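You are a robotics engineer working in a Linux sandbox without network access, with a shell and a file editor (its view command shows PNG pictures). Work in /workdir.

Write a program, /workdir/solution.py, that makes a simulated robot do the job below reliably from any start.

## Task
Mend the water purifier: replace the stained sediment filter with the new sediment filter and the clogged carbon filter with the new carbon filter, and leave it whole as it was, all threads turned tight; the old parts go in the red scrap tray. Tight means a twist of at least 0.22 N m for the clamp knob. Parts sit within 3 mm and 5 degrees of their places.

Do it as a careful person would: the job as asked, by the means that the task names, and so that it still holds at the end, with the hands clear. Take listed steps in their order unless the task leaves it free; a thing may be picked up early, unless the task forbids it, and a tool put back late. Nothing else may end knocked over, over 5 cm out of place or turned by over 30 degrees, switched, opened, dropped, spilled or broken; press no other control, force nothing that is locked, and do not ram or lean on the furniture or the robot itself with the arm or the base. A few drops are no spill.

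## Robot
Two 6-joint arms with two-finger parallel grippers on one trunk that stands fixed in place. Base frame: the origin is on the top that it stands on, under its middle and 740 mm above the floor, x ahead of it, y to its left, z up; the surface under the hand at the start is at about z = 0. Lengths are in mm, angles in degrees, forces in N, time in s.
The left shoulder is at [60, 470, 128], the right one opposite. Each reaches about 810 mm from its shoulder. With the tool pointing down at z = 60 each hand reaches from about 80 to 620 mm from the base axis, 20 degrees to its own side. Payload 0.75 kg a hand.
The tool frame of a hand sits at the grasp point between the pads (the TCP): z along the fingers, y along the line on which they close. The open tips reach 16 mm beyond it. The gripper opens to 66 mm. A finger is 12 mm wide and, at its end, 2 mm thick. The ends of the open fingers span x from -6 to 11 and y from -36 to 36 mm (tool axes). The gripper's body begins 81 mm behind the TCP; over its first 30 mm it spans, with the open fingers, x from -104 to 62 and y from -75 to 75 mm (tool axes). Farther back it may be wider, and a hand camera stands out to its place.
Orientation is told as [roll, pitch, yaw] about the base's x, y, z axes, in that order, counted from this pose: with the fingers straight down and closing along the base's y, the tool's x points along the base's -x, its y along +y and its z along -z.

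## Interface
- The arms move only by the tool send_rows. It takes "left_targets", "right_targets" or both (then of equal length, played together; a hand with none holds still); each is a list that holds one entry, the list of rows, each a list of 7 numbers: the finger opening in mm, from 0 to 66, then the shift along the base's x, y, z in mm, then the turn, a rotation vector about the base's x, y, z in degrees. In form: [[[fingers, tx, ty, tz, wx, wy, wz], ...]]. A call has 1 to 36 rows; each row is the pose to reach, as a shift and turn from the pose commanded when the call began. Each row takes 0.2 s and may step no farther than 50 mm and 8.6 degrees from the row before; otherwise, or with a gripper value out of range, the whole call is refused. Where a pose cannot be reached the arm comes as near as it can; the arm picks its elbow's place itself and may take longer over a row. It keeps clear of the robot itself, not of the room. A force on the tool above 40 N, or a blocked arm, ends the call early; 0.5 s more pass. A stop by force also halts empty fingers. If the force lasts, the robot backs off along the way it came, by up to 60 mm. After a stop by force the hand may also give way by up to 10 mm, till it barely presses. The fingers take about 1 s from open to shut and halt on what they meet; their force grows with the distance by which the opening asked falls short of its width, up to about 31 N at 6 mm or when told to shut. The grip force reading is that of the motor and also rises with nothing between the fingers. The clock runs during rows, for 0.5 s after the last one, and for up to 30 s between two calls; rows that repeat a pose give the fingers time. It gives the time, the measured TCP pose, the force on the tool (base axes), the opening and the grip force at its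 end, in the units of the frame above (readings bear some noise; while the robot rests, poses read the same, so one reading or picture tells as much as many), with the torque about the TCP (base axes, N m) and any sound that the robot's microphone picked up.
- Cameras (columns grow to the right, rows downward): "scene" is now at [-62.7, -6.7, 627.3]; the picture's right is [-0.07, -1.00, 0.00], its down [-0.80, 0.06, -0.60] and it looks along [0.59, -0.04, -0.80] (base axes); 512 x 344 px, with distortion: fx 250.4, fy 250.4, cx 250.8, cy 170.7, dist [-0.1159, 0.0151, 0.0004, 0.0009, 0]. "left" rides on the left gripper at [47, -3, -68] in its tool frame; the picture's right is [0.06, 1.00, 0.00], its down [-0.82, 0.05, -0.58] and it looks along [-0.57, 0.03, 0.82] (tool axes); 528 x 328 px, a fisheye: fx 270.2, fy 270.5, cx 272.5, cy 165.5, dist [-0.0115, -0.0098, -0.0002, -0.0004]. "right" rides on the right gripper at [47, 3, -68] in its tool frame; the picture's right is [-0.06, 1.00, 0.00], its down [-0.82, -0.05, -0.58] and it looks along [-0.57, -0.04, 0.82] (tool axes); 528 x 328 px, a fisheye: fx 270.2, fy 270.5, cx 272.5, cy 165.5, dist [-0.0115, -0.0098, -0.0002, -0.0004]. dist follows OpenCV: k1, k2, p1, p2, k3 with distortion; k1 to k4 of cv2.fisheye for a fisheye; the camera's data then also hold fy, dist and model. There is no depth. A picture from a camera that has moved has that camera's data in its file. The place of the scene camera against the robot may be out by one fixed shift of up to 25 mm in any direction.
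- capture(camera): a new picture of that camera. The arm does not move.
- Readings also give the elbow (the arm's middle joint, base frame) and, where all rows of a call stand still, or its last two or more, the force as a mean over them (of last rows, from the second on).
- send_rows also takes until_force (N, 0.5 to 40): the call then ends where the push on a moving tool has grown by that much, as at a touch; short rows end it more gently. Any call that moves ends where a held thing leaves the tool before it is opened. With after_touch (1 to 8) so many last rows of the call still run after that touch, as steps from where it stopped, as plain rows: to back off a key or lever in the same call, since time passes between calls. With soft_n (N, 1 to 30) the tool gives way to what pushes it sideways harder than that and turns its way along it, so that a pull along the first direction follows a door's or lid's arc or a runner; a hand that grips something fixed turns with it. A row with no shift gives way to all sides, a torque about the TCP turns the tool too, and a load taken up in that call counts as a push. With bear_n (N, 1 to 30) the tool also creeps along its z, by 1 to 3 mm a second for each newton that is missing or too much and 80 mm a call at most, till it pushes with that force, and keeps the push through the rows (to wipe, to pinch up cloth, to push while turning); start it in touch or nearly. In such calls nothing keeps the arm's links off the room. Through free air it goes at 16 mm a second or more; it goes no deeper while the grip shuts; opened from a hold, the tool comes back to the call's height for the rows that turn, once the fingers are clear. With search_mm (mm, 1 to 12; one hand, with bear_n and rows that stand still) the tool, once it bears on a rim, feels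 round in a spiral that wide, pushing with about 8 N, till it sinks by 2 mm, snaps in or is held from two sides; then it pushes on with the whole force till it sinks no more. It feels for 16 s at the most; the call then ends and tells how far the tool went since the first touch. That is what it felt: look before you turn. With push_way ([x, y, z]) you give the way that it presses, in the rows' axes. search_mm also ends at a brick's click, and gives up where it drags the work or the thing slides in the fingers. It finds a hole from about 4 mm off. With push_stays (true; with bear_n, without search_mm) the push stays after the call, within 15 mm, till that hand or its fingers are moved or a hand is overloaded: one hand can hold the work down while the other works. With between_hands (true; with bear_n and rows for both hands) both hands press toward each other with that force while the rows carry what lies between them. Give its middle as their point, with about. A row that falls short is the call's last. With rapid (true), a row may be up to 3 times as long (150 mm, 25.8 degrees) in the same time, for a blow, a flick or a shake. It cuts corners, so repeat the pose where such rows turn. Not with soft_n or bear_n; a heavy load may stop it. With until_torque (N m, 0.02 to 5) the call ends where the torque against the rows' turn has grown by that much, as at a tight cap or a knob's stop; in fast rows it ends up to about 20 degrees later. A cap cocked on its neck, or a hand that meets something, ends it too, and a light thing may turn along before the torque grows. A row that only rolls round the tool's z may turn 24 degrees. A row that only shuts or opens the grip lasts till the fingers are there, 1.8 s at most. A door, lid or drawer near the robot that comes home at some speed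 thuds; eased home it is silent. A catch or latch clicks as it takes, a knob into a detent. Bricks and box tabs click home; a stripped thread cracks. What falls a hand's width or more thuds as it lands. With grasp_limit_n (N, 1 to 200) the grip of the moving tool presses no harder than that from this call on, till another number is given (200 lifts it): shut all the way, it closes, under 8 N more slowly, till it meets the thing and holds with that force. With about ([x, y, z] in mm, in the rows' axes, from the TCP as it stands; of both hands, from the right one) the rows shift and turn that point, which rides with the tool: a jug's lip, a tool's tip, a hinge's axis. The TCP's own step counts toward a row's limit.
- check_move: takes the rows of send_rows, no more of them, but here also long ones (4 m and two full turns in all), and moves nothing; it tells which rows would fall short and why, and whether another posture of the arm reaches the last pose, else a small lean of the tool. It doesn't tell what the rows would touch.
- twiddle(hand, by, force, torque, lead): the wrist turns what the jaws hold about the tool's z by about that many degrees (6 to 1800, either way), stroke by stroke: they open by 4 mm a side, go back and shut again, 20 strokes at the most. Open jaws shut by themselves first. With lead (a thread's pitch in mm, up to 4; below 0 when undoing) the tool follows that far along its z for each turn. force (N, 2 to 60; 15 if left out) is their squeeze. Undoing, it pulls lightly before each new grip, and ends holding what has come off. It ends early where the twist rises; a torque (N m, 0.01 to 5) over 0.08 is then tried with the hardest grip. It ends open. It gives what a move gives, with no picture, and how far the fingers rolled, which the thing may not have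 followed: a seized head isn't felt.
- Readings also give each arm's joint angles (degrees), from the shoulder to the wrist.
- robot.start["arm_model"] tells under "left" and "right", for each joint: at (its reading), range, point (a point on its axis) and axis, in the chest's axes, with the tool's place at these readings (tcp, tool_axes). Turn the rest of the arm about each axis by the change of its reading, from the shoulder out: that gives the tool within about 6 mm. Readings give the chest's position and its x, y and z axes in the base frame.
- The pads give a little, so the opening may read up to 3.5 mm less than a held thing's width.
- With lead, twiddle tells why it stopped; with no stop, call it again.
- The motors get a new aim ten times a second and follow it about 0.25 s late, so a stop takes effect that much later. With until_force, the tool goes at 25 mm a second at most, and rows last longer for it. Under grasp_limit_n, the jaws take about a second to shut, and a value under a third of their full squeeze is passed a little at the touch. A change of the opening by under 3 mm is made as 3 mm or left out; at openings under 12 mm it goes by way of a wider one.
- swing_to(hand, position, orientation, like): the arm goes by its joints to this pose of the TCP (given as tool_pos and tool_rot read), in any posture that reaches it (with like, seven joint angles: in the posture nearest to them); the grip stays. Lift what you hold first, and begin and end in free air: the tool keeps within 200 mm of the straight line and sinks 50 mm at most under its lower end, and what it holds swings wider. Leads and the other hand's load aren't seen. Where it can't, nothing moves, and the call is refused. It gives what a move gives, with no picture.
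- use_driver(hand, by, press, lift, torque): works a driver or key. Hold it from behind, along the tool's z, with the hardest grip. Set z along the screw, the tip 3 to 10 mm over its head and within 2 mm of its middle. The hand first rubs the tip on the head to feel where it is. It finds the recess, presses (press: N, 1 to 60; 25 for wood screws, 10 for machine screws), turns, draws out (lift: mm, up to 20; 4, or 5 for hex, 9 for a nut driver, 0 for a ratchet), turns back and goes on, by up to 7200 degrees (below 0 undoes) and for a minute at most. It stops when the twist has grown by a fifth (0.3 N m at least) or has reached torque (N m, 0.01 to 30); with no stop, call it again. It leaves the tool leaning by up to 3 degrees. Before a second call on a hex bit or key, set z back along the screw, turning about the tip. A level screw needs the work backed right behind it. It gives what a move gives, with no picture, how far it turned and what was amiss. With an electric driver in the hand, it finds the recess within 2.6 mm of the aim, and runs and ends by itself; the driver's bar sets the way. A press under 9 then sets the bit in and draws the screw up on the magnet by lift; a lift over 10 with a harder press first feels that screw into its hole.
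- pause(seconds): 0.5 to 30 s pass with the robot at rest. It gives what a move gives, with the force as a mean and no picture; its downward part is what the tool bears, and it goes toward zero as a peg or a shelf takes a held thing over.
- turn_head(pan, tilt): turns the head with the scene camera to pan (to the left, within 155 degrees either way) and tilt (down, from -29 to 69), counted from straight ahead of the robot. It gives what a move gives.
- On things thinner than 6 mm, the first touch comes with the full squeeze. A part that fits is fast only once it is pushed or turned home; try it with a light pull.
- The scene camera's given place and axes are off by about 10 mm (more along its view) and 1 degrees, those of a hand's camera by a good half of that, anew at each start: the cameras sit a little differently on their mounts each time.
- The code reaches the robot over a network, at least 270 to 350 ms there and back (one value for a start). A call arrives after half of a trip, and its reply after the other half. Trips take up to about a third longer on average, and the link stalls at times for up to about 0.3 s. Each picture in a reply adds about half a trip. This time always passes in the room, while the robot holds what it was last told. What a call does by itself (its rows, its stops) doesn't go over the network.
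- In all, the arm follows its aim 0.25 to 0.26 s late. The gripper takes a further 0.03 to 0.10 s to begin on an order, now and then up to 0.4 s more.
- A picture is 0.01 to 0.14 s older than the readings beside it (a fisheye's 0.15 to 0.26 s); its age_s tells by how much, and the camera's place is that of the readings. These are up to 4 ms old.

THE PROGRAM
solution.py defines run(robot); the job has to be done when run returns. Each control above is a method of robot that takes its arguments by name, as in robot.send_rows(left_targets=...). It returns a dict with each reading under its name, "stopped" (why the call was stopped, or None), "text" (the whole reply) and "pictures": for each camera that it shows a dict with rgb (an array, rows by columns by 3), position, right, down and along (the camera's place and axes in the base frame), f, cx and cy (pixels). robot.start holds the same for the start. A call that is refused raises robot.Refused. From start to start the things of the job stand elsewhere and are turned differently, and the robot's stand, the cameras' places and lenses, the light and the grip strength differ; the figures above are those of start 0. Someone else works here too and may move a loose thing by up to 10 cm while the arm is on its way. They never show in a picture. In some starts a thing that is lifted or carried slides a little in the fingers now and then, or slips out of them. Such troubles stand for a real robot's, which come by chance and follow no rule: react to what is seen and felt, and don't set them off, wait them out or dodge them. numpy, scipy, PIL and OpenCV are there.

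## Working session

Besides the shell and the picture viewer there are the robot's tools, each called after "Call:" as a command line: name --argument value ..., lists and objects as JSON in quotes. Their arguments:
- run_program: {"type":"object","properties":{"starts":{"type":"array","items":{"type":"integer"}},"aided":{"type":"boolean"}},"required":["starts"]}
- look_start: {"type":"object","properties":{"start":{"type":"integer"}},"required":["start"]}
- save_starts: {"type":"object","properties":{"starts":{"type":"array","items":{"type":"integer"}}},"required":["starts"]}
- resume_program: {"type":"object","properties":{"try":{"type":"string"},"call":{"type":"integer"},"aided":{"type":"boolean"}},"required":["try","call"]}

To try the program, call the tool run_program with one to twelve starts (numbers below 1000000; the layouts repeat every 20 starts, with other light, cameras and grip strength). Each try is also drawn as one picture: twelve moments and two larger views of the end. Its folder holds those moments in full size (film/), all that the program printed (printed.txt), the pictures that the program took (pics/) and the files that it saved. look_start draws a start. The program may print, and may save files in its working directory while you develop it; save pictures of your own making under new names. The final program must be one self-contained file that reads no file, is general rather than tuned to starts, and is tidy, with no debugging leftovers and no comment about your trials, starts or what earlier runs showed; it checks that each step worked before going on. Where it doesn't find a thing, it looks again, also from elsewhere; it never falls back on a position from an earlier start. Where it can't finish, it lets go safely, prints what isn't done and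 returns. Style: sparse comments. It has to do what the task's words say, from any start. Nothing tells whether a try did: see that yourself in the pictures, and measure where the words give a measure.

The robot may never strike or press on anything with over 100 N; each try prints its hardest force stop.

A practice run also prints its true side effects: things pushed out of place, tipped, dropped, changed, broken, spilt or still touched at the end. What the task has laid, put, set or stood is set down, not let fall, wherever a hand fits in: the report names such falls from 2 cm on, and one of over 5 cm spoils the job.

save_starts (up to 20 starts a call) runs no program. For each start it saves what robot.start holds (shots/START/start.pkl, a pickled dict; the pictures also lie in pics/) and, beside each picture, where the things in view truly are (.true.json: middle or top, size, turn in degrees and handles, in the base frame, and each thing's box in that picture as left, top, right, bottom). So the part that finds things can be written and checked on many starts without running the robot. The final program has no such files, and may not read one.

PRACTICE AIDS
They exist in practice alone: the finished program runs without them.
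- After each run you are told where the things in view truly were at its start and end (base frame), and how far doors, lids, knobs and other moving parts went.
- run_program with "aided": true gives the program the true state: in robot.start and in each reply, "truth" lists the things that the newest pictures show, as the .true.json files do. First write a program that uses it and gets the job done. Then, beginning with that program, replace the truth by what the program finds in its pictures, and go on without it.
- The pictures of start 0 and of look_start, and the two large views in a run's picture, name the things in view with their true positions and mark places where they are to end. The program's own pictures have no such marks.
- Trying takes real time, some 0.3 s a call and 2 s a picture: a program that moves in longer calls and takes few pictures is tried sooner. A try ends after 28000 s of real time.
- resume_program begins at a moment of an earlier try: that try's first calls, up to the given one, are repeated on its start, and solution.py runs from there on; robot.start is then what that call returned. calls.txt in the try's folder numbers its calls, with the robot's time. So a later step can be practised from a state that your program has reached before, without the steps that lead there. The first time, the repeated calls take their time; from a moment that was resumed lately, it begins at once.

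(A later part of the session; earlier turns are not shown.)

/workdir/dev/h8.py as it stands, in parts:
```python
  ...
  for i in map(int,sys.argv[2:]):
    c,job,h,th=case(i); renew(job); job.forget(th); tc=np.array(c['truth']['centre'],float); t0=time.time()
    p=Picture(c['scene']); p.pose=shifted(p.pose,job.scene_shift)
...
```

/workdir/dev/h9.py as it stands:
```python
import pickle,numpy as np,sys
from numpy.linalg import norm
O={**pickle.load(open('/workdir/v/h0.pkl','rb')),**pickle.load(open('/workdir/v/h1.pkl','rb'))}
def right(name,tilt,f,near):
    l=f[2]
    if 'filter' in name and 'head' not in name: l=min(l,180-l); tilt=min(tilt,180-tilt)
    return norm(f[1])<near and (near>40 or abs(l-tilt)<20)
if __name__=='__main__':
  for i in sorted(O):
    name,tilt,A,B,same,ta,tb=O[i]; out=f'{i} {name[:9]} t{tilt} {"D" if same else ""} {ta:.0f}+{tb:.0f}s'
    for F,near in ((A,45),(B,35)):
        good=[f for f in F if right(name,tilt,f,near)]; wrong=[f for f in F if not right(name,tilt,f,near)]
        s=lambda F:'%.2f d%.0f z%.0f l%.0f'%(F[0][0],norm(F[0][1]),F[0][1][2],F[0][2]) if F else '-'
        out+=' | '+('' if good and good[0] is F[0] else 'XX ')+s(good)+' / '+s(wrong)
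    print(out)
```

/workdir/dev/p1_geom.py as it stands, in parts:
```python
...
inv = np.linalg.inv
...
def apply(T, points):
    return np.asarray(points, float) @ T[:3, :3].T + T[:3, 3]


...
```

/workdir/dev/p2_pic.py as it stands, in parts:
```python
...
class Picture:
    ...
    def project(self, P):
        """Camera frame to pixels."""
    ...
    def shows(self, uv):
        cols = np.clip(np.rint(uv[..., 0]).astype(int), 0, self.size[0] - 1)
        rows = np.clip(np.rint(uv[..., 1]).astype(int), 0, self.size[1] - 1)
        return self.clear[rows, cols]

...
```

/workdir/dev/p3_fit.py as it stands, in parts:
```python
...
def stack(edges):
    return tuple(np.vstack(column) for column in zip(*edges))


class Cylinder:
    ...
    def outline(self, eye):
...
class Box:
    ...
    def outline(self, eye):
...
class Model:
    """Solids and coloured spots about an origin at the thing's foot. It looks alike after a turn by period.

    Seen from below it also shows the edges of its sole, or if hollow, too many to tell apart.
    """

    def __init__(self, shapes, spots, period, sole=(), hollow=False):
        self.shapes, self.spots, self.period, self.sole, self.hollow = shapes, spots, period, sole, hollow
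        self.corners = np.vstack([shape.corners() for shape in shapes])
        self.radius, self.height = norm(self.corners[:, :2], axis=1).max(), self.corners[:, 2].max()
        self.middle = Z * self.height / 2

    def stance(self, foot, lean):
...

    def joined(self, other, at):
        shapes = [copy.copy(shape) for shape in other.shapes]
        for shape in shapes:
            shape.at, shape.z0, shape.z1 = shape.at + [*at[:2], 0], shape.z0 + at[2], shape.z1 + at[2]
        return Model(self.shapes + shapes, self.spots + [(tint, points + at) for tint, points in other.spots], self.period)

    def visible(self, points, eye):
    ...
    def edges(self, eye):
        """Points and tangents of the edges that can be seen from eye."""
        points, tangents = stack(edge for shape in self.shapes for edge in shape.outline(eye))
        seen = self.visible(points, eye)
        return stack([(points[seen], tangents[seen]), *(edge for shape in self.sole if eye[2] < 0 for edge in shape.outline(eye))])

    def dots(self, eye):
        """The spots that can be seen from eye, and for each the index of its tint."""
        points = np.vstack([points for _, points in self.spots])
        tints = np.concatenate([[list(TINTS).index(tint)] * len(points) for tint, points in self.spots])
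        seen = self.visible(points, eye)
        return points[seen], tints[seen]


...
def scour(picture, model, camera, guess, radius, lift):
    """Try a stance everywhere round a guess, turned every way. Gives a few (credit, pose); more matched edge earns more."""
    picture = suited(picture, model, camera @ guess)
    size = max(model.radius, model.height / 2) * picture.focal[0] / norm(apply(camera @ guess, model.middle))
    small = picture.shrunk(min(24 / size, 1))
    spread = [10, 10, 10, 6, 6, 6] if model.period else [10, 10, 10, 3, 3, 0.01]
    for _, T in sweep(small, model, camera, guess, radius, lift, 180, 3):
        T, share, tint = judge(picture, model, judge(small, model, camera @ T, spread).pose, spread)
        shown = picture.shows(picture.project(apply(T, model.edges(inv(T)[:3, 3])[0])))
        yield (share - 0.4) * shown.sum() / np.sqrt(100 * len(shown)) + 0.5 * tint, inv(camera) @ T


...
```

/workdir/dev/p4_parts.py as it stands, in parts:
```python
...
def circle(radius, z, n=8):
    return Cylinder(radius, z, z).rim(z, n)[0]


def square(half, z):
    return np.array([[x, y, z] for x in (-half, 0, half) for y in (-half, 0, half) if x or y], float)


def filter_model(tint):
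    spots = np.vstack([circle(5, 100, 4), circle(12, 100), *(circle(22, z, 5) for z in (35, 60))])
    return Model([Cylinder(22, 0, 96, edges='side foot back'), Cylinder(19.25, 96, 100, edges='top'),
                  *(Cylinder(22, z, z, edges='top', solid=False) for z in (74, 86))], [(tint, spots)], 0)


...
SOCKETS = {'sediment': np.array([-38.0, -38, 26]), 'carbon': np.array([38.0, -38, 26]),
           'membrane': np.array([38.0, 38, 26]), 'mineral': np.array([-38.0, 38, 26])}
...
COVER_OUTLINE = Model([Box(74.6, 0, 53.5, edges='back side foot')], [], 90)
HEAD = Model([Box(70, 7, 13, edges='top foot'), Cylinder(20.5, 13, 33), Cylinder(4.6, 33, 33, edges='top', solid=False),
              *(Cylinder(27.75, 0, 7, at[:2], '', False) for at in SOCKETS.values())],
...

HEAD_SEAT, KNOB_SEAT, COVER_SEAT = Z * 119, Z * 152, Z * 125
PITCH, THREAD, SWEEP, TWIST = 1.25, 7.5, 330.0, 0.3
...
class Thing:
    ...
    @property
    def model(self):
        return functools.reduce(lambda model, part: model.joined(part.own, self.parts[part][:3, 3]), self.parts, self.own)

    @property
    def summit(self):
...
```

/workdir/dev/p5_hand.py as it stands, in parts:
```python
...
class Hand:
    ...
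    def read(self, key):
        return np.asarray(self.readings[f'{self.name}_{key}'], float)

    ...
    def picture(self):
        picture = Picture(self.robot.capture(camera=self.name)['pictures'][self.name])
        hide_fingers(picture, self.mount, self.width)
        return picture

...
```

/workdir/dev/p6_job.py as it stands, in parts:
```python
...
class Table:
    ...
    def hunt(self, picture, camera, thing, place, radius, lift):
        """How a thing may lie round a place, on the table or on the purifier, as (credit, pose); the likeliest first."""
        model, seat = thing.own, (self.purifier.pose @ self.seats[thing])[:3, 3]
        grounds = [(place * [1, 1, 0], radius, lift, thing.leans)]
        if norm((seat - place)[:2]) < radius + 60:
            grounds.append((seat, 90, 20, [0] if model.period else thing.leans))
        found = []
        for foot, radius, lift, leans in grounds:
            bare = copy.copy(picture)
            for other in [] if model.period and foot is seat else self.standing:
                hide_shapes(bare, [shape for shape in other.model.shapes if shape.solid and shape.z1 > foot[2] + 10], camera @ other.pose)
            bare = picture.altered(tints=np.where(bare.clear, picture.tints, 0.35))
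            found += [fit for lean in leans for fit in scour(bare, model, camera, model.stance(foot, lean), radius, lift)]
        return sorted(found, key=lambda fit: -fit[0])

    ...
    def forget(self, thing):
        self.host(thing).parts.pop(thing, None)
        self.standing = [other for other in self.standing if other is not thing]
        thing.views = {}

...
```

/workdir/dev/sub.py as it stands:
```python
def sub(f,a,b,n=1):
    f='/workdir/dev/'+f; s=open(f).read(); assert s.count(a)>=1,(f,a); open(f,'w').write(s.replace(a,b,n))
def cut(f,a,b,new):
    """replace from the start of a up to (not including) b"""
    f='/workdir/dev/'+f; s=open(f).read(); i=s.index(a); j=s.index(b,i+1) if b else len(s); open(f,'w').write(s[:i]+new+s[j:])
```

View /workdir/v/m.png

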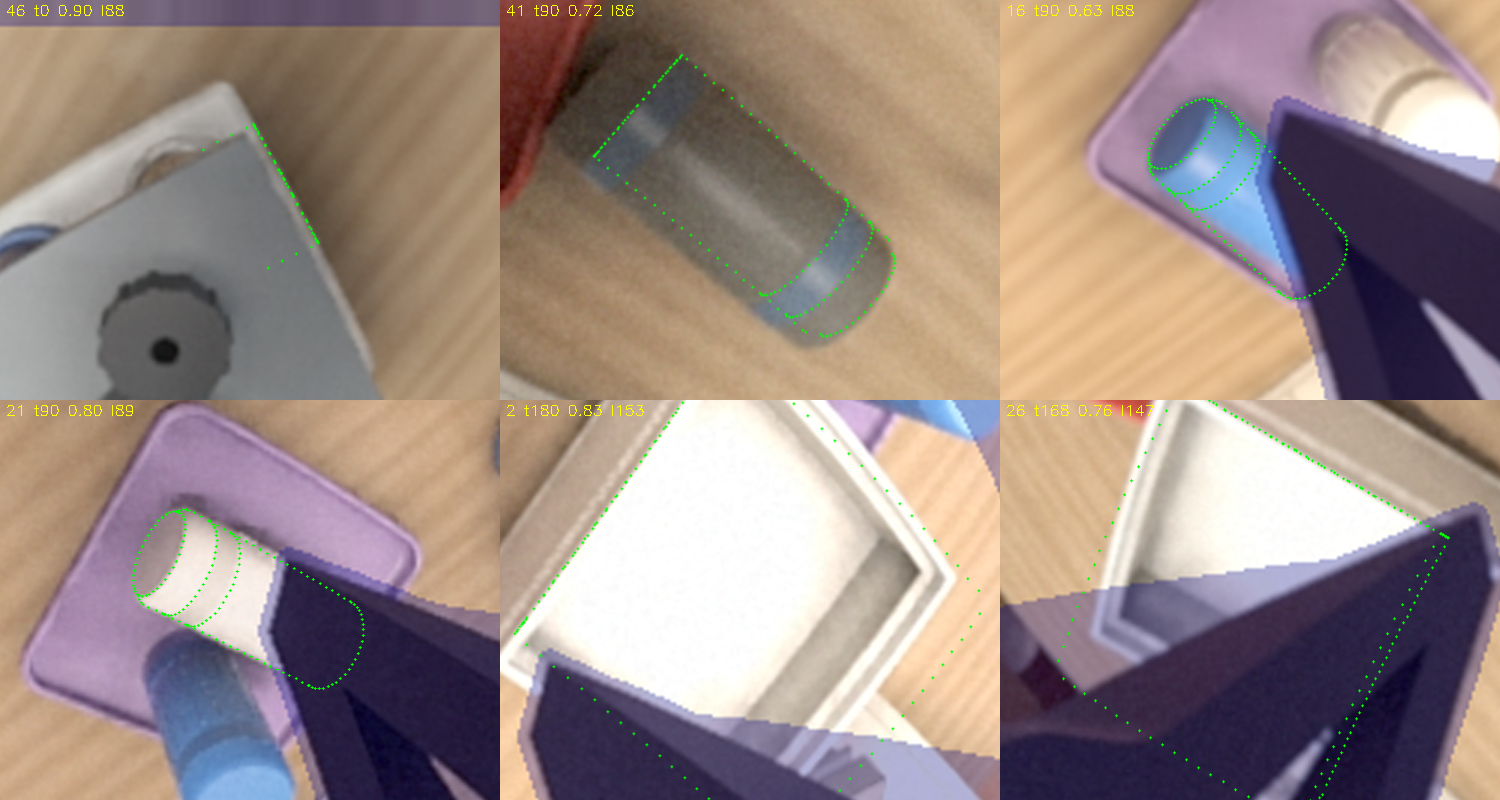

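```bash
cd /workdir && cat > /tmp/ed.py <<'EOF'
exec(open('/workdir/dev/sub.py').read())
sub('p3_fit.py',"""    Seen from below it also shows the edges of its sole, or if hollow, too many to tell apart.
""","""    The edges of its sole matter only once it has fallen. If hollow, it has too many inside to tell apart.
""")
cut('p3_fit.py',"        points, tangents = stack(edge for shape in self.shapes","    def dots(self, eye)","""        points, tangents = stack(edge for shape in self.shapes for edge in shape.outline(eye))
        seen = self.visible(points, eye)
        return points[seen], tangents[seen]

""")
sub('p3_fit.py',"    def joined(self, other, at):","""    def whole(self):
        return Model([*self.shapes, *self.sole], self.spots, self.period, hollow=self.hollow)

    def joined(self, other, at):""")
sub('p4_parts.py',"""    def model(self):
""","""    def model(self):
        if self.astray:
            return self.own.whole()
""")
sub('p4_parts.py',"""*(Cylinder(22, z, z, edges='top', solid=False) for z in (74, 86))], [(tint, spots)], 0)""","""*(ring(22, z) for z in (74, 86))], [(tint, spots)], 0, [ring(22, z) for z in (14, 26)])""")
sub('p4_parts.py',"def filter_model(","""def ring(radius, z):
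    return Cylinder(radius, z, z, edges='top', solid=False)


def filter_model(""")
cut('p4_parts.py',"HEAD = Model(","HEAD_SEAT,","""HEAD = Model([Box(70, 7, 13, edges='top foot'), Cylinder(20.5, 13, 33), ring(4.6, 33),
              *(Cylinder(27.75, 0, 7, at[:2], '', False) for at in SOCKETS.values())],
             [('grey', np.vstack([circle(14, 33, 4), *(square(half, z) for half in (45, 64) for z in (7, 13))]))], 90,
             [ring(4.6, 7), *(Cylinder(radius, 0, 7, at[:2], edges, False) for at in SOCKETS.values()
                              for radius, edges in ((27.75, 'front'), (23, 'back')))])
KNOB = Model([Cylinder(18, 4, 21, edges='top side'), ring(4.2, 21), Cylinder(11, 0, 4, edges='')],
             [('dark', np.vstack([circle(7, 21, 5), circle(13, 21, 10), circle(18, 12), circle(14, 4)]))], 0,
             [ring(18, 4), ring(4.2, 0), Cylinder(11, 0, 4, edges='front')])

""")
sub('p6_job.py',"model, seat = thing.own, (self.purifier","model, seat = thing.model, (self.purifier")
sub('p3_fit.py',"""        shown = picture.shows(picture.project(apply(T, model.edges(inv(T)[:3, 3])[0])))
""","""        uv = picture.project(apply(T, model.edges(inv(T)[:3, 3])[0]))
        shown = picture.shows(np.unique(np.rint(uv * 14 / size), axis=0) * size / 14)
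""")
sub('h8.py',"job.forget(th);","job.forget(th); th.astray=True;")
EOF
python3 /tmp/ed.py; export OMP_NUM_THREADS=1; (python3 dev/h8.py v/h0.pkl $(seq 0 2 49) & python3 dev/h8.py v/h1.pkl $(seq 1 2 49); wait); python3 dev/h9.py | grep -v "^5 \|^8 \|^17 \|^20 \|^23 " | sed 's/ [0-9]*+[0-9]*s//'
```

```text
0 new sedim t0  | 1.11 d18 z-7 l0 / 0.91 d66 z-5 l2 | 0.96 d10 z-1 l1 / 0.78 d69 z-2 l1
1 new carbo t0  | 1.11 d16 z-4 l2 / 0.82 d47 z-24 l88 | 0.87 d5 z-1 l2 / 0.58 d57 z4 l2
2 cover t180  | 0.86 d10 z-1 l175 / 0.69 d217 z23 l5 | XX 0.77 d19 z-1 l175 / 0.83 d49 z-17 l153
3 new sedim t90  | 0.99 d27 z-12 l91 / 0.77 d385 z56 l94 | 0.88 d13 z-5 l89 / 0.63 d72 z28 l2
4 new carbo t90  | 0.79 d19 z-11 l91 / 0.67 d374 z29 l8 | 1.00 d5 z-2 l86 / 0.39 d56 z20 l94
6 new sedim t0  | 1.09 d28 z-2 l1 / 0.76 d65 z-37 l92 | 1.00 d5 z2 l0 / 0.54 d31 z-23 l91
7 new carbo t0  | 1.05 d27 z3 l3 / 0.80 d54 z-23 l90 | 0.87 d10 z0 l1 / 0.52 d72 z0 l0
9 new sedim t90  | 0.88 d25 z-16 l89 / 0.87 d149 z30 l2 | 0.97 d6 z-1 l89 / 0.45 d16 z0 l6
10 new carbo t0  | 1.05 d5 z-3 l2 / 0.89 d46 z-31 l93 | 0.97 d4 z2 l1 / 0.41 d47 z-40 l90
11 cover t90  | XX 0.59 d10 z4 l92 / 0.64 d163 z64 l8 | 0.78 d21 z-6 l83 / 0.62 d88 z-58 l173
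12 new sedim t0  | 1.09 d9 z-3 l2 / 0.88 d59 z-2 l3 | 0.74 d16 z2 l2 / 0.69 d54 z-1 l1
13 new carbo t0  | 1.10 d7 z-3 l2 / 0.54 d253 z-3 l3 | 0.64 d21 z-19 l1 / 0.55 d75 z2 l1
14 cover t4  | 1.28 d9 z-7 l4 / 0.47 d243 z-94 l95 | 0.99 d5 z-0 l3 / 0.36 d122 z-101 l158
15 new sedim t0  | 1.09 d21 z-3 l1 / 0.86 d63 z-32 l82 | 0.91 d5 z1 l1 / 0.78 d80 z0 l2
16 new carbo t90  | 1.07 d22 z-9 l90 / 0.58 d275 z44 l90 | 0.63 d20 z-15 l88 / 0.41 d44 z-4 l4
18 new sedim t0  | 1.09 d20 z-4 l1 / 0.86 d60 z-28 l91 | 1.04 d8 z-1 l1 / 0.78 d69 z0 l1
19 new carbo t90  | 1.00 d24 z-12 l87 / 0.63 d364 z28 l1 | 0.92 d8 z-3 l90 / 0.56 d27 z-1 l7
21 new sedim t90  | 1.14 d27 z-22 l91 / 0.85 d217 z-1 l93 | 0.80 d11 z-8 l89 / 0.75 d61 z27 l2
22 new carbo t0  | 1.11 d3 z-2 l2 / 0.84 d48 z-36 l85 | 0.97 d8 z-1 l1 / 0.57 d22 z-7 l92
24 new sedim t0  | 1.15 d9 z-5 l1 / 0.89 d71 z-3 l2 | 1.02 d4 z3 l1 / 0.65 d64 z-1 l1
25 new carbo t0  | 1.14 d9 z-4 l2 / 0.89 d45 z-31 l91 | 0.97 d2 z0 l1 / 0.54 d75 z2 l1
26 cover t168  | 0.83 d11 z-0 l165 / 0.74 d181 z24 l4 | XX 0.64 d28 z-18 l167 / 0.76 d54 z-15 l147
27 clamp kno t0  | 0.86 d9 z8 l2 / 0.77 d276 z-128 l92 | 0.83 d7 z5 l3 / 0.70 d4 z3 l179
28 filter he t0  | 1.17 d16 z-9 l1 / 0.64 d365 z-117 l4 | 1.05 d3 z-2 l1 / 0.17 d153 z-123 l4
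29 clamp kno t180  | 0.98 d9 z6 l179 / 0.87 d242 z-127 l90 | 0.83 d12 z-1 l180 / 0.71 d12 z-0 l3
30 filter he t0  | 1.26 d17 z-8 l2 / 0.80 d335 z-107 l13 | 1.06 d12 z-1 l0 / 0.25 d149 z-117 l5
31 clamp kno t90  | XX 0.85 d31 z-4 l101 / 0.87 d52 z28 l100 | 0.89 d22 z7 l90 / 0.73 d160 z24 l90
32 filter he t0  | 1.27 d25 z-3 l3 / 0.76 d340 z-111 l10 | 1.16 d21 z-2 l0 / 0.27 d58 z-17 l3
33 clamp kno t0  | 0.88 d33 z20 l3 / 0.85 d296 z-127 l91 | 0.87 d8 z3 l2 / 0.70 d9 z3 l178
34 filter he t178  | 1.43 d27 z-26 l171 / 0.75 d407 z6 l9 | 1.32 d10 z-2 l179 / 0.62 d17 z-15 l10
35 stained s t90  | 0.90 d9 z4 l91 / 0.74 d59 z25 l2 | 0.94 d8 z-1 l88 / 0.60 d34 z19 l8
36 clogged c t90  | XX - / 0.82 d179 z-11 l92 | 0.73 d8 z6 l91 / 0.54 d37 z-5 l6
37 clamp kno t0  | XX 0.82 d12 z5 l1 / 0.84 d298 z-151 l90 | 0.79 d10 z4 l2 / 0.68 d32 z-21 l88
38 clamp kno t180  | 0.98 d13 z-1 l180 / 0.81 d263 z-126 l91 | 0.88 d7 z0 l177 / 0.69 d6 z1 l2
39 filter he t176  | 1.23 d23 z-16 l169 / 0.68 d474 z-1 l170 | 1.34 d13 z-3 l176 / 0.74 d17 z11 l4
40 stained s t82  | 1.14 d19 z-10 l81 / 0.77 d192 z34 l3 | 0.76 d7 z-2 l91 / 0.55 d21 z-7 l3
41 clogged c t90  | 0.89 d17 z-13 l89 / 0.78 d169 z40 l4 | XX -0.04 d32 z-25 l88 / 0.72 d43 z-39 l86
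42 clamp kno t0  | 0.90 d3 z2 l0 / 0.73 d265 z-136 l178 | 0.79 d9 z8 l3 / 0.67 d11 z10 l179
43 filter he t180  | 1.42 d15 z-14 l168 / 0.88 d469 z3 l13 | 1.56 d5 z-4 l180 / 0.64 d4 z-2 l1
44 stained s t90  | 1.10 d2 z-2 l90 / 0.90 d45 z43 l6 | 0.87 d6 z-3 l91 / 0.64 d85 z-33 l93
45 clogged c t0  | 0.90 d5 z5 l3 / 0.86 d228 z-37 l2 | 0.85 d1 z1 l1 / 0.56 d78 z-0 l2
46 clamp kno t0  | 0.90 d20 z15 l2 / 0.85 d311 z-125 l90 | XX 0.73 d6 z6 l2 / 0.90 d43 z5 l88
47 filter he t180  | 1.36 d23 z-20 l175 / 0.79 d427 z8 l175 | 1.12 d3 z-2 l177 / 0.61 d4 z3 l8
48 stained s t90  | 0.92 d11 z2 l88 / 0.91 d152 z28 l2 | 0.92 d8 z-4 l90 / 0.78 d190 z85 l6
49 clogged c t0  | XX 0.72 d15 z-6 l3 / 0.83 d248 z-66 l89 | 0.74 d19 z1 l1 / 0.37 d45 z-23 l90Traceback (most recent call last):
  File "/workdir/dev/h8.py", line 21, in <module>
    A=job.hunt(p,inv(p.pose),th,th.summit,350,0); t1=time.time()
  File "<string>", line 90, in hunt
  File "<string>", line 98, in model
AttributeError: 'Thing' object has no attribute 'astray'
Traceback (most recent call last):
  File "/workdir/dev/h8.py", line 21, in <module>
    A=job.hunt(p,inv(p.pose),th,th.summit,350,0); t1=time.time()
  File "<string>", line 90, in hunt
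  File "<string>", line 98, in model
AttributeError: 'Thing' object has no attribute 'astray'
```

```bash
cd /workdir && ls dev && wc -l dev/p*.py && cat dev/p1_*.py dev/p2_*.py
```

```text
a1.py
a10.py
a11.py
a12.py
a13.py
a14.py
a15.py
a16.py
a17.py
a2.py
a3.py
a4.py
a5.py
a6.py
a7.py
a8.py
a9.py
b1.py
b2.py
b3.py
b4.py
b5.py
b6.py
b7.py
calls.py
cam.py
dbg.py
e1.py
e10.py
e11.py
e12.py
e13.py
e14.py
e15.py
e16.py
e17.py
e18.py
e19.py
e2.py
e20.py
e21.py
e22.py
e23.py
e24.py
e25.py
e26.py
e27.py
e3.py
e4.py
e5.py
e6.py
e7.py
e8.py
e9.py
f1.py
final.sh
g1.py
g2.py
g3.py
g4.py
g5.py
h1.py
h1b.py
h2.py
h3.py
h4.py
h5.py
h6.py
h7.py
h8.py
h9.py
lib0.py
off.py
ov.py
p0_head.py
p1_geom.py
p2_pic.py
p3_fit.py
p4_parts.py
p5_hand.py
p6_job.py
p7_steps.py
pr.sh
sub.py
sum.sh
tools.py
trace.py
zoom.py
   16 dev/p0_head.py
  117 dev/p1_geom.py
  131 dev/p2_pic.py
  336 dev/p3_fit.py
  106 dev/p4_parts.py
  242 dev/p5_hand.py
  398 dev/p6_job.py
  364 dev/p7_steps.py
 1710 total
# ---------------------------------------------------------------- geometry

X, Y, Z = np.eye(3)
DOWN = np.diag([-1.0, 1.0, -1.0])
SHOULDER = {'left': np.array([60.0, 470.0, 128.0]), 'right': np.array([60.0, -470.0, 128.0])}
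OTHER = {'left': 'right', 'right': 'left'}
WRIST_TO_TCP = 199.7
ARM_SPAN = 605.9
JOINT_RANGE = np.array([-150, -95, 8, -110, 22, -165]), np.array([150, 64, 172, 110, 120, 165])
WORK_AREA = np.array([-30.0, -480]), np.array([570.0, 480])
inv = np.linalg.inv
norm = np.linalg.norm


def rot(vector):
    return cv2.Rodrigues(np.radians(np.asarray(vector, float)))[0]


def rotvec(R):
    return np.degrees(Rotation.from_matrix(R).as_rotvec())


def pose(p=(0, 0, 0), R=None):
    T = np.eye(4)
    T[:3, 3] = p
    if R is not None:
        T[:3, :3] = R
    return T


def upright(x, y, z=0.0, yaw=0.0):
    return pose((x, y, z), rot(Z * yaw))


def shifted(T, by):
    return pose(by) @ T


def apply(T, points):
    return np.asarray(points, float) @ T[:3, :3].T + T[:3, 3]


def turned(R, centre):
    return pose(centre, R) @ pose(-centre)


def unit(v):
    return v / (norm(v, axis=-1, keepdims=True) + 1e-12)


def wrap(angle, period=360.0):
    return (angle + period / 2) % period - period / 2


def heading(v):
    return np.degrees(np.arctan2(v[1], v[0]))


def yaw_of(T):
    return heading(T[:3, 0])


def lean_of(T):
    return np.degrees(np.arccos(np.clip(T[2, 2], -1, 1)))


def align(a, b, share=1.0):
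    """The smallest rotation that takes direction a to direction b, or a share of it."""
    axis = np.cross(a, b)
    return rot(unit(axis) * share * np.degrees(np.arctan2(norm(axis), np.dot(a, b))))


def bearing(hand, p):
    return heading(np.asarray(p)[:2] - SHOULDER[hand][:2])


def pointing(yaw, tilt=0.0):
    """Fingers down, their tips swung forward by tilt along the heading yaw."""
    return rot(Z * yaw) @ rot(-Y * tilt) @ DOWN


def slack(hand, T):
    """How far the wrist is from the arm's full stretch at this tool pose."""
    return ARM_SPAN - norm(T[:3, 3] - T[:3, 2] * WRIST_TO_TCP - SHOULDER[hand])


def joints(hand, T):
    """The six joint angles of a tool pose, elbow up."""
    wrist = T[:3, 3] - T[:3, 2] * WRIST_TO_TCP - SHOULDER[hand]
    upper, crank = np.hypot(59.6, 300), np.degrees(np.arctan2(59.6, 300))
    bend = np.arccos(np.clip((wrist @ wrist - upper ** 2 - 300 ** 2) / (600 * upper), -1, 1))
    raised = np.arctan2(norm(wrist[:2]), wrist[2]) - np.arctan2(300 * np.sin(bend), upper + 300 * np.cos(bend))
    forearm = rot(Z * heading(wrist)) @ rot(Y * np.degrees(raised + bend))
    return np.array([heading(wrist), np.degrees(raised) - crank, np.degrees(bend) + crank,
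                     *Rotation.from_matrix(forearm.T @ T[:3, :3]).as_euler('ZYZ', degrees=True)])


def tool_at(hand, q):
    upper = rot(Z * q[0]) @ rot(Y * q[1])
    forearm = upper @ rot(Y * q[2])
    R = forearm @ rot(Z * q[3]) @ rot(Y * q[4]) @ rot(Z * q[5])
    return pose(SHOULDER[hand] + upper @ [59.6, 0, 300] + forearm[:, 2] * 300 + R[:, 2] * WRIST_TO_TCP, R)


def spin_of(hand, T):
    """The tool's turn about the vertical, counted from the arm's own plane."""
    flat = align(T[:3, 2], -Z) @ T[:3, :3]
    return wrap(heading(-flat[:, 0]) - bearing(hand, T[:3, 3] - T[:3, 2] * WRIST_TO_TCP))


def between(hand, A, B, share):
    """A pose on the straight way from A to B that keeps the wrist within its range."""
    p, z = A[:3, 3] + (B[:3, 3] - A[:3, 3]) * share, align(A[:3, 2], B[:3, 2], share) @ A[:3, 2]
    first, last = (bearing(hand, T[:3, 3] - T[:3, 2] * WRIST_TO_TCP) + spin_of(hand, T) for T in (A, B))
    return pose(p, align(-Z, z) @ pointing(first + (last - first) * share))


# ---------------------------------------------------------------- pictures

# Hue and its tolerance, then the ranges of saturation and of brightness.
TINTS = {'blue': (214, 14, 0.3, 1, 0.12, 1), 'red': (2, 9, 0.33, 1, 0.2, 1), 'purple': (290, 32, 0.15, 0.5, 0.25, 1),
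         'green': (132, 25, 0.25, 1, 0.08, 1), 'pink': (322, 22, 0.14, 0.7, 0.2, 1), 'brown': (27, 12, 0.3, 1, 0.08, 1),
         'white': (0, 180, 0, 0.2, 0.5, 1), 'grey': (0, 180, 0, 0.22, 0.14, 0.9), 'dark': (0, 180, 0, 0.34, 0, 0.6)}


class Picture:
    def __init__(self, data):
        self.rgb = data['rgb'].astype(np.float32)
        self.smooth = cv2.GaussianBlur(self.rgb, (0, 0), 0.8)
        self.focal = np.array([data['f'], data['fy']])
        self.centre = np.array([data['cx'], data['cy']])
        self.dist = np.asarray(data['dist'], float)
        self.fisheye = data['model'] == 'fisheye'
        u, _, vt = np.linalg.svd(np.array([data['right'], data['down'], data['along']]).T)
        self.pose = pose(data['position'], u @ vt)
        self.size = self.rgb.shape[1::-1]
        cols, rows = np.meshgrid(np.arange(self.size[0]), np.arange(self.size[1]))
        radius = np.hypot(cols - self.centre[0], rows - self.centre[1])
        self.clear = (cols > 2) & (rows > 2) & (cols < self.size[0] - 3) & (rows < self.size[1] - 3)
        if self.fisheye:
            self.clear &= radius < 268

    def altered(self, **changes):
        other = copy.copy(self)
        vars(other).update({'tints': self.tints, **changes})
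        vars(other).pop('edge_maps', None)
        return other

    def shrunk(self, scale):
        shrink = lambda image: cv2.resize(image.astype(np.float32), None, fx=scale, fy=scale, interpolation=cv2.INTER_AREA)
        clear = shrink(self.clear) > 0.9
        return self.altered(rgb=shrink(self.rgb), smooth=shrink(self.smooth), tints=np.array([shrink(tint) for tint in self.tints]),
                            clear=clear, size=clear.shape[::-1], focal=self.focal * scale, centre=(self.centre + 0.5) * scale - 0.5)

    def warmth(self):
        """The picture without its shading, in which a white thing shows only its silhouette."""
        warm = 100 + 120 * (self.smooth[..., [0] * 3] - self.smooth[..., [2] * 3]) / (self.smooth.max(-1, keepdims=True) + 15)
        return self.altered(rgb=warm, smooth=warm)

    def project(self, P):
        """Camera frame to pixels."""
        k = self.dist
        if self.fisheye:
            r = np.hypot(P[..., 0], P[..., 1]) + 1e-9
            angle = np.arctan2(r, P[..., 2])
            t = np.minimum(angle, 1.4) ** 2
            gain = angle * (1 + t * (k[0] + t * (k[1] + t * (k[2] + t * k[3])))) / r
        else:
            depth = np.maximum(P[..., 2], 1.0)
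            t = np.minimum((P[..., 0] ** 2 + P[..., 1] ** 2) / depth ** 2, 3.0)
            gain = (1 + t * (k[0] + t * (k[1] + t * k[4]))) / depth
        return P[..., :2] * gain[..., None] * self.focal + self.centre

    def rays(self, pixels):
        """Pixels to unit directions in the camera frame."""
        xy = (np.asarray(pixels, float) - self.centre) / self.focal
        seen = norm(xy, axis=-1) + 1e-9
        k = self.dist if self.fisheye else self.dist[[0, 1, 4, 4]] * [1, 1, 1, 0]
        r = seen
        for _ in range(12):
            t = r * r
            r = seen / (1 + t * (k[0] + t * (k[1] + t * (k[2] + t * k[3]))))
        angle = r if self.fisheye else np.arctan(r)
        return np.concatenate([xy * (np.sin(angle) / seen)[..., None], np.cos(angle)[..., None]], -1)

    def shows(self, uv):
        cols = np.clip(np.rint(uv[..., 0]).astype(int), 0, self.size[0] - 1)
        rows = np.clip(np.rint(uv[..., 1]).astype(int), 0, self.size[1] - 1)
        return self.clear[rows, cols]

    def colours(self, uv):
        flat = np.asarray(uv, np.float32).reshape(len(uv), -1, 2)
        found = cv2.remap(self.smooth, flat, None, cv2.INTER_LINEAR, borderMode=cv2.BORDER_REPLICATE)
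        return found.reshape(*np.shape(uv)[:-1], 3)

    def outline(self, points, tangents):
        """Pixels and picture normals of edge points given in the camera frame."""
        uv = self.project(points)
        along = unit(self.project(points + 0.2 * tangents) - uv)
        return uv, along[:, ::-1] * [1, -1]

    def crossings(self, uv, normals, reach, sign=0):
        """Offsets and strengths (0 to 1) of the picture's edges along each normal."""
        steps = np.arange(-reach - 1, reach + 1.01, 0.5)
        line = uv[:, None] + steps[:, None] * normals[:, None]
        aside = normals[:, None, ::-1] * [1.5, -1.5]
        profile = (self.colours(line) + self.colours(line + aside) + self.colours(line - aside)) / 3
        change = profile[:, 2:] - profile[:, :-2]
        slope = norm(change, axis=-1)
        slope[np.reshape(sign, (-1, 1)) * change.sum(-1) < 0] = 0
        before, at, after = slope[:, :-2], slope[:, 1:-1], slope[:, 2:]
        peak = (at >= before) & (at > after) & self.shows(line[:, 2:-2])
        offsets = steps[2:-2] + 0.25 * (before - after) / np.minimum(before - 2 * at + after, -1e-6) * peak
        contrast = np.maximum(at - 1.5, 0) / (profile[:, 2:-2].mean(-1) + 30)
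        return offsets, peak * contrast / (contrast + 0.08)

    def tints(self):
        """How well each pixel matches each tint, from 0 to 1."""
        hue, saturation, value = cv2.split(cv2.cvtColor(self.smooth / 255, cv2.COLOR_RGB2HSV))
        saturation = saturation * np.minimum(value / 0.15, 1)
        beyond = [np.max([(np.abs(wrap(hue - middle)) - tolerance) / 10, (pale - saturation) / 0.08,
                          (saturation - deep) / 0.08, (dark - value) / 0.1, (value - bright) / 0.12], 0)
                  for middle, tolerance, pale, deep, dark, bright in TINTS.values()]
        return np.where(self.clear, np.clip(1 - np.array(beyond), 0, 1), 0.35)

    def sample(self, maps, layers, points):
        """Values of stacked maps at points given in the camera frame."""
        uv = np.rint(self.project(points.astype(np.float32))).astype(int)
        return maps[layers, np.clip(uv[..., 1], 0, self.size[1] - 1), np.clip(uv[..., 0], 0, self.size[0] - 1)]

    def edge_maps(self):
        """Nearness to an edge, for each of eight directions of its normal."""
        soft = cv2.GaussianBlur(self.rgb, (0, 0), 1.2)
        dx, dy = (cv2.Sobel(soft, cv2.CV_32F, i, 1 - i, scale=1 / 8) for i in (1, 0))
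        light = soft.mean(-1) + 30
        maps = []
        for a in np.arange(8) * np.pi / 8:
            across = norm(dx * np.cos(a) + dy * np.sin(a), axis=-1)
            along = norm(dy * np.cos(a) - dx * np.sin(a), axis=-1)
            contrast = (np.maximum(across - 1.5 * along - 1.0, 0) / light).astype(np.float32)
            strength = contrast / (contrast + 0.06) * self.clear
            strength = cv2.GaussianBlur(cv2.dilate(strength, np.ones((3, 3))), (0, 0), 1.5)
            maps.append(np.where(self.clear, strength, 0.2))
        return np.array(maps, np.float32)
```

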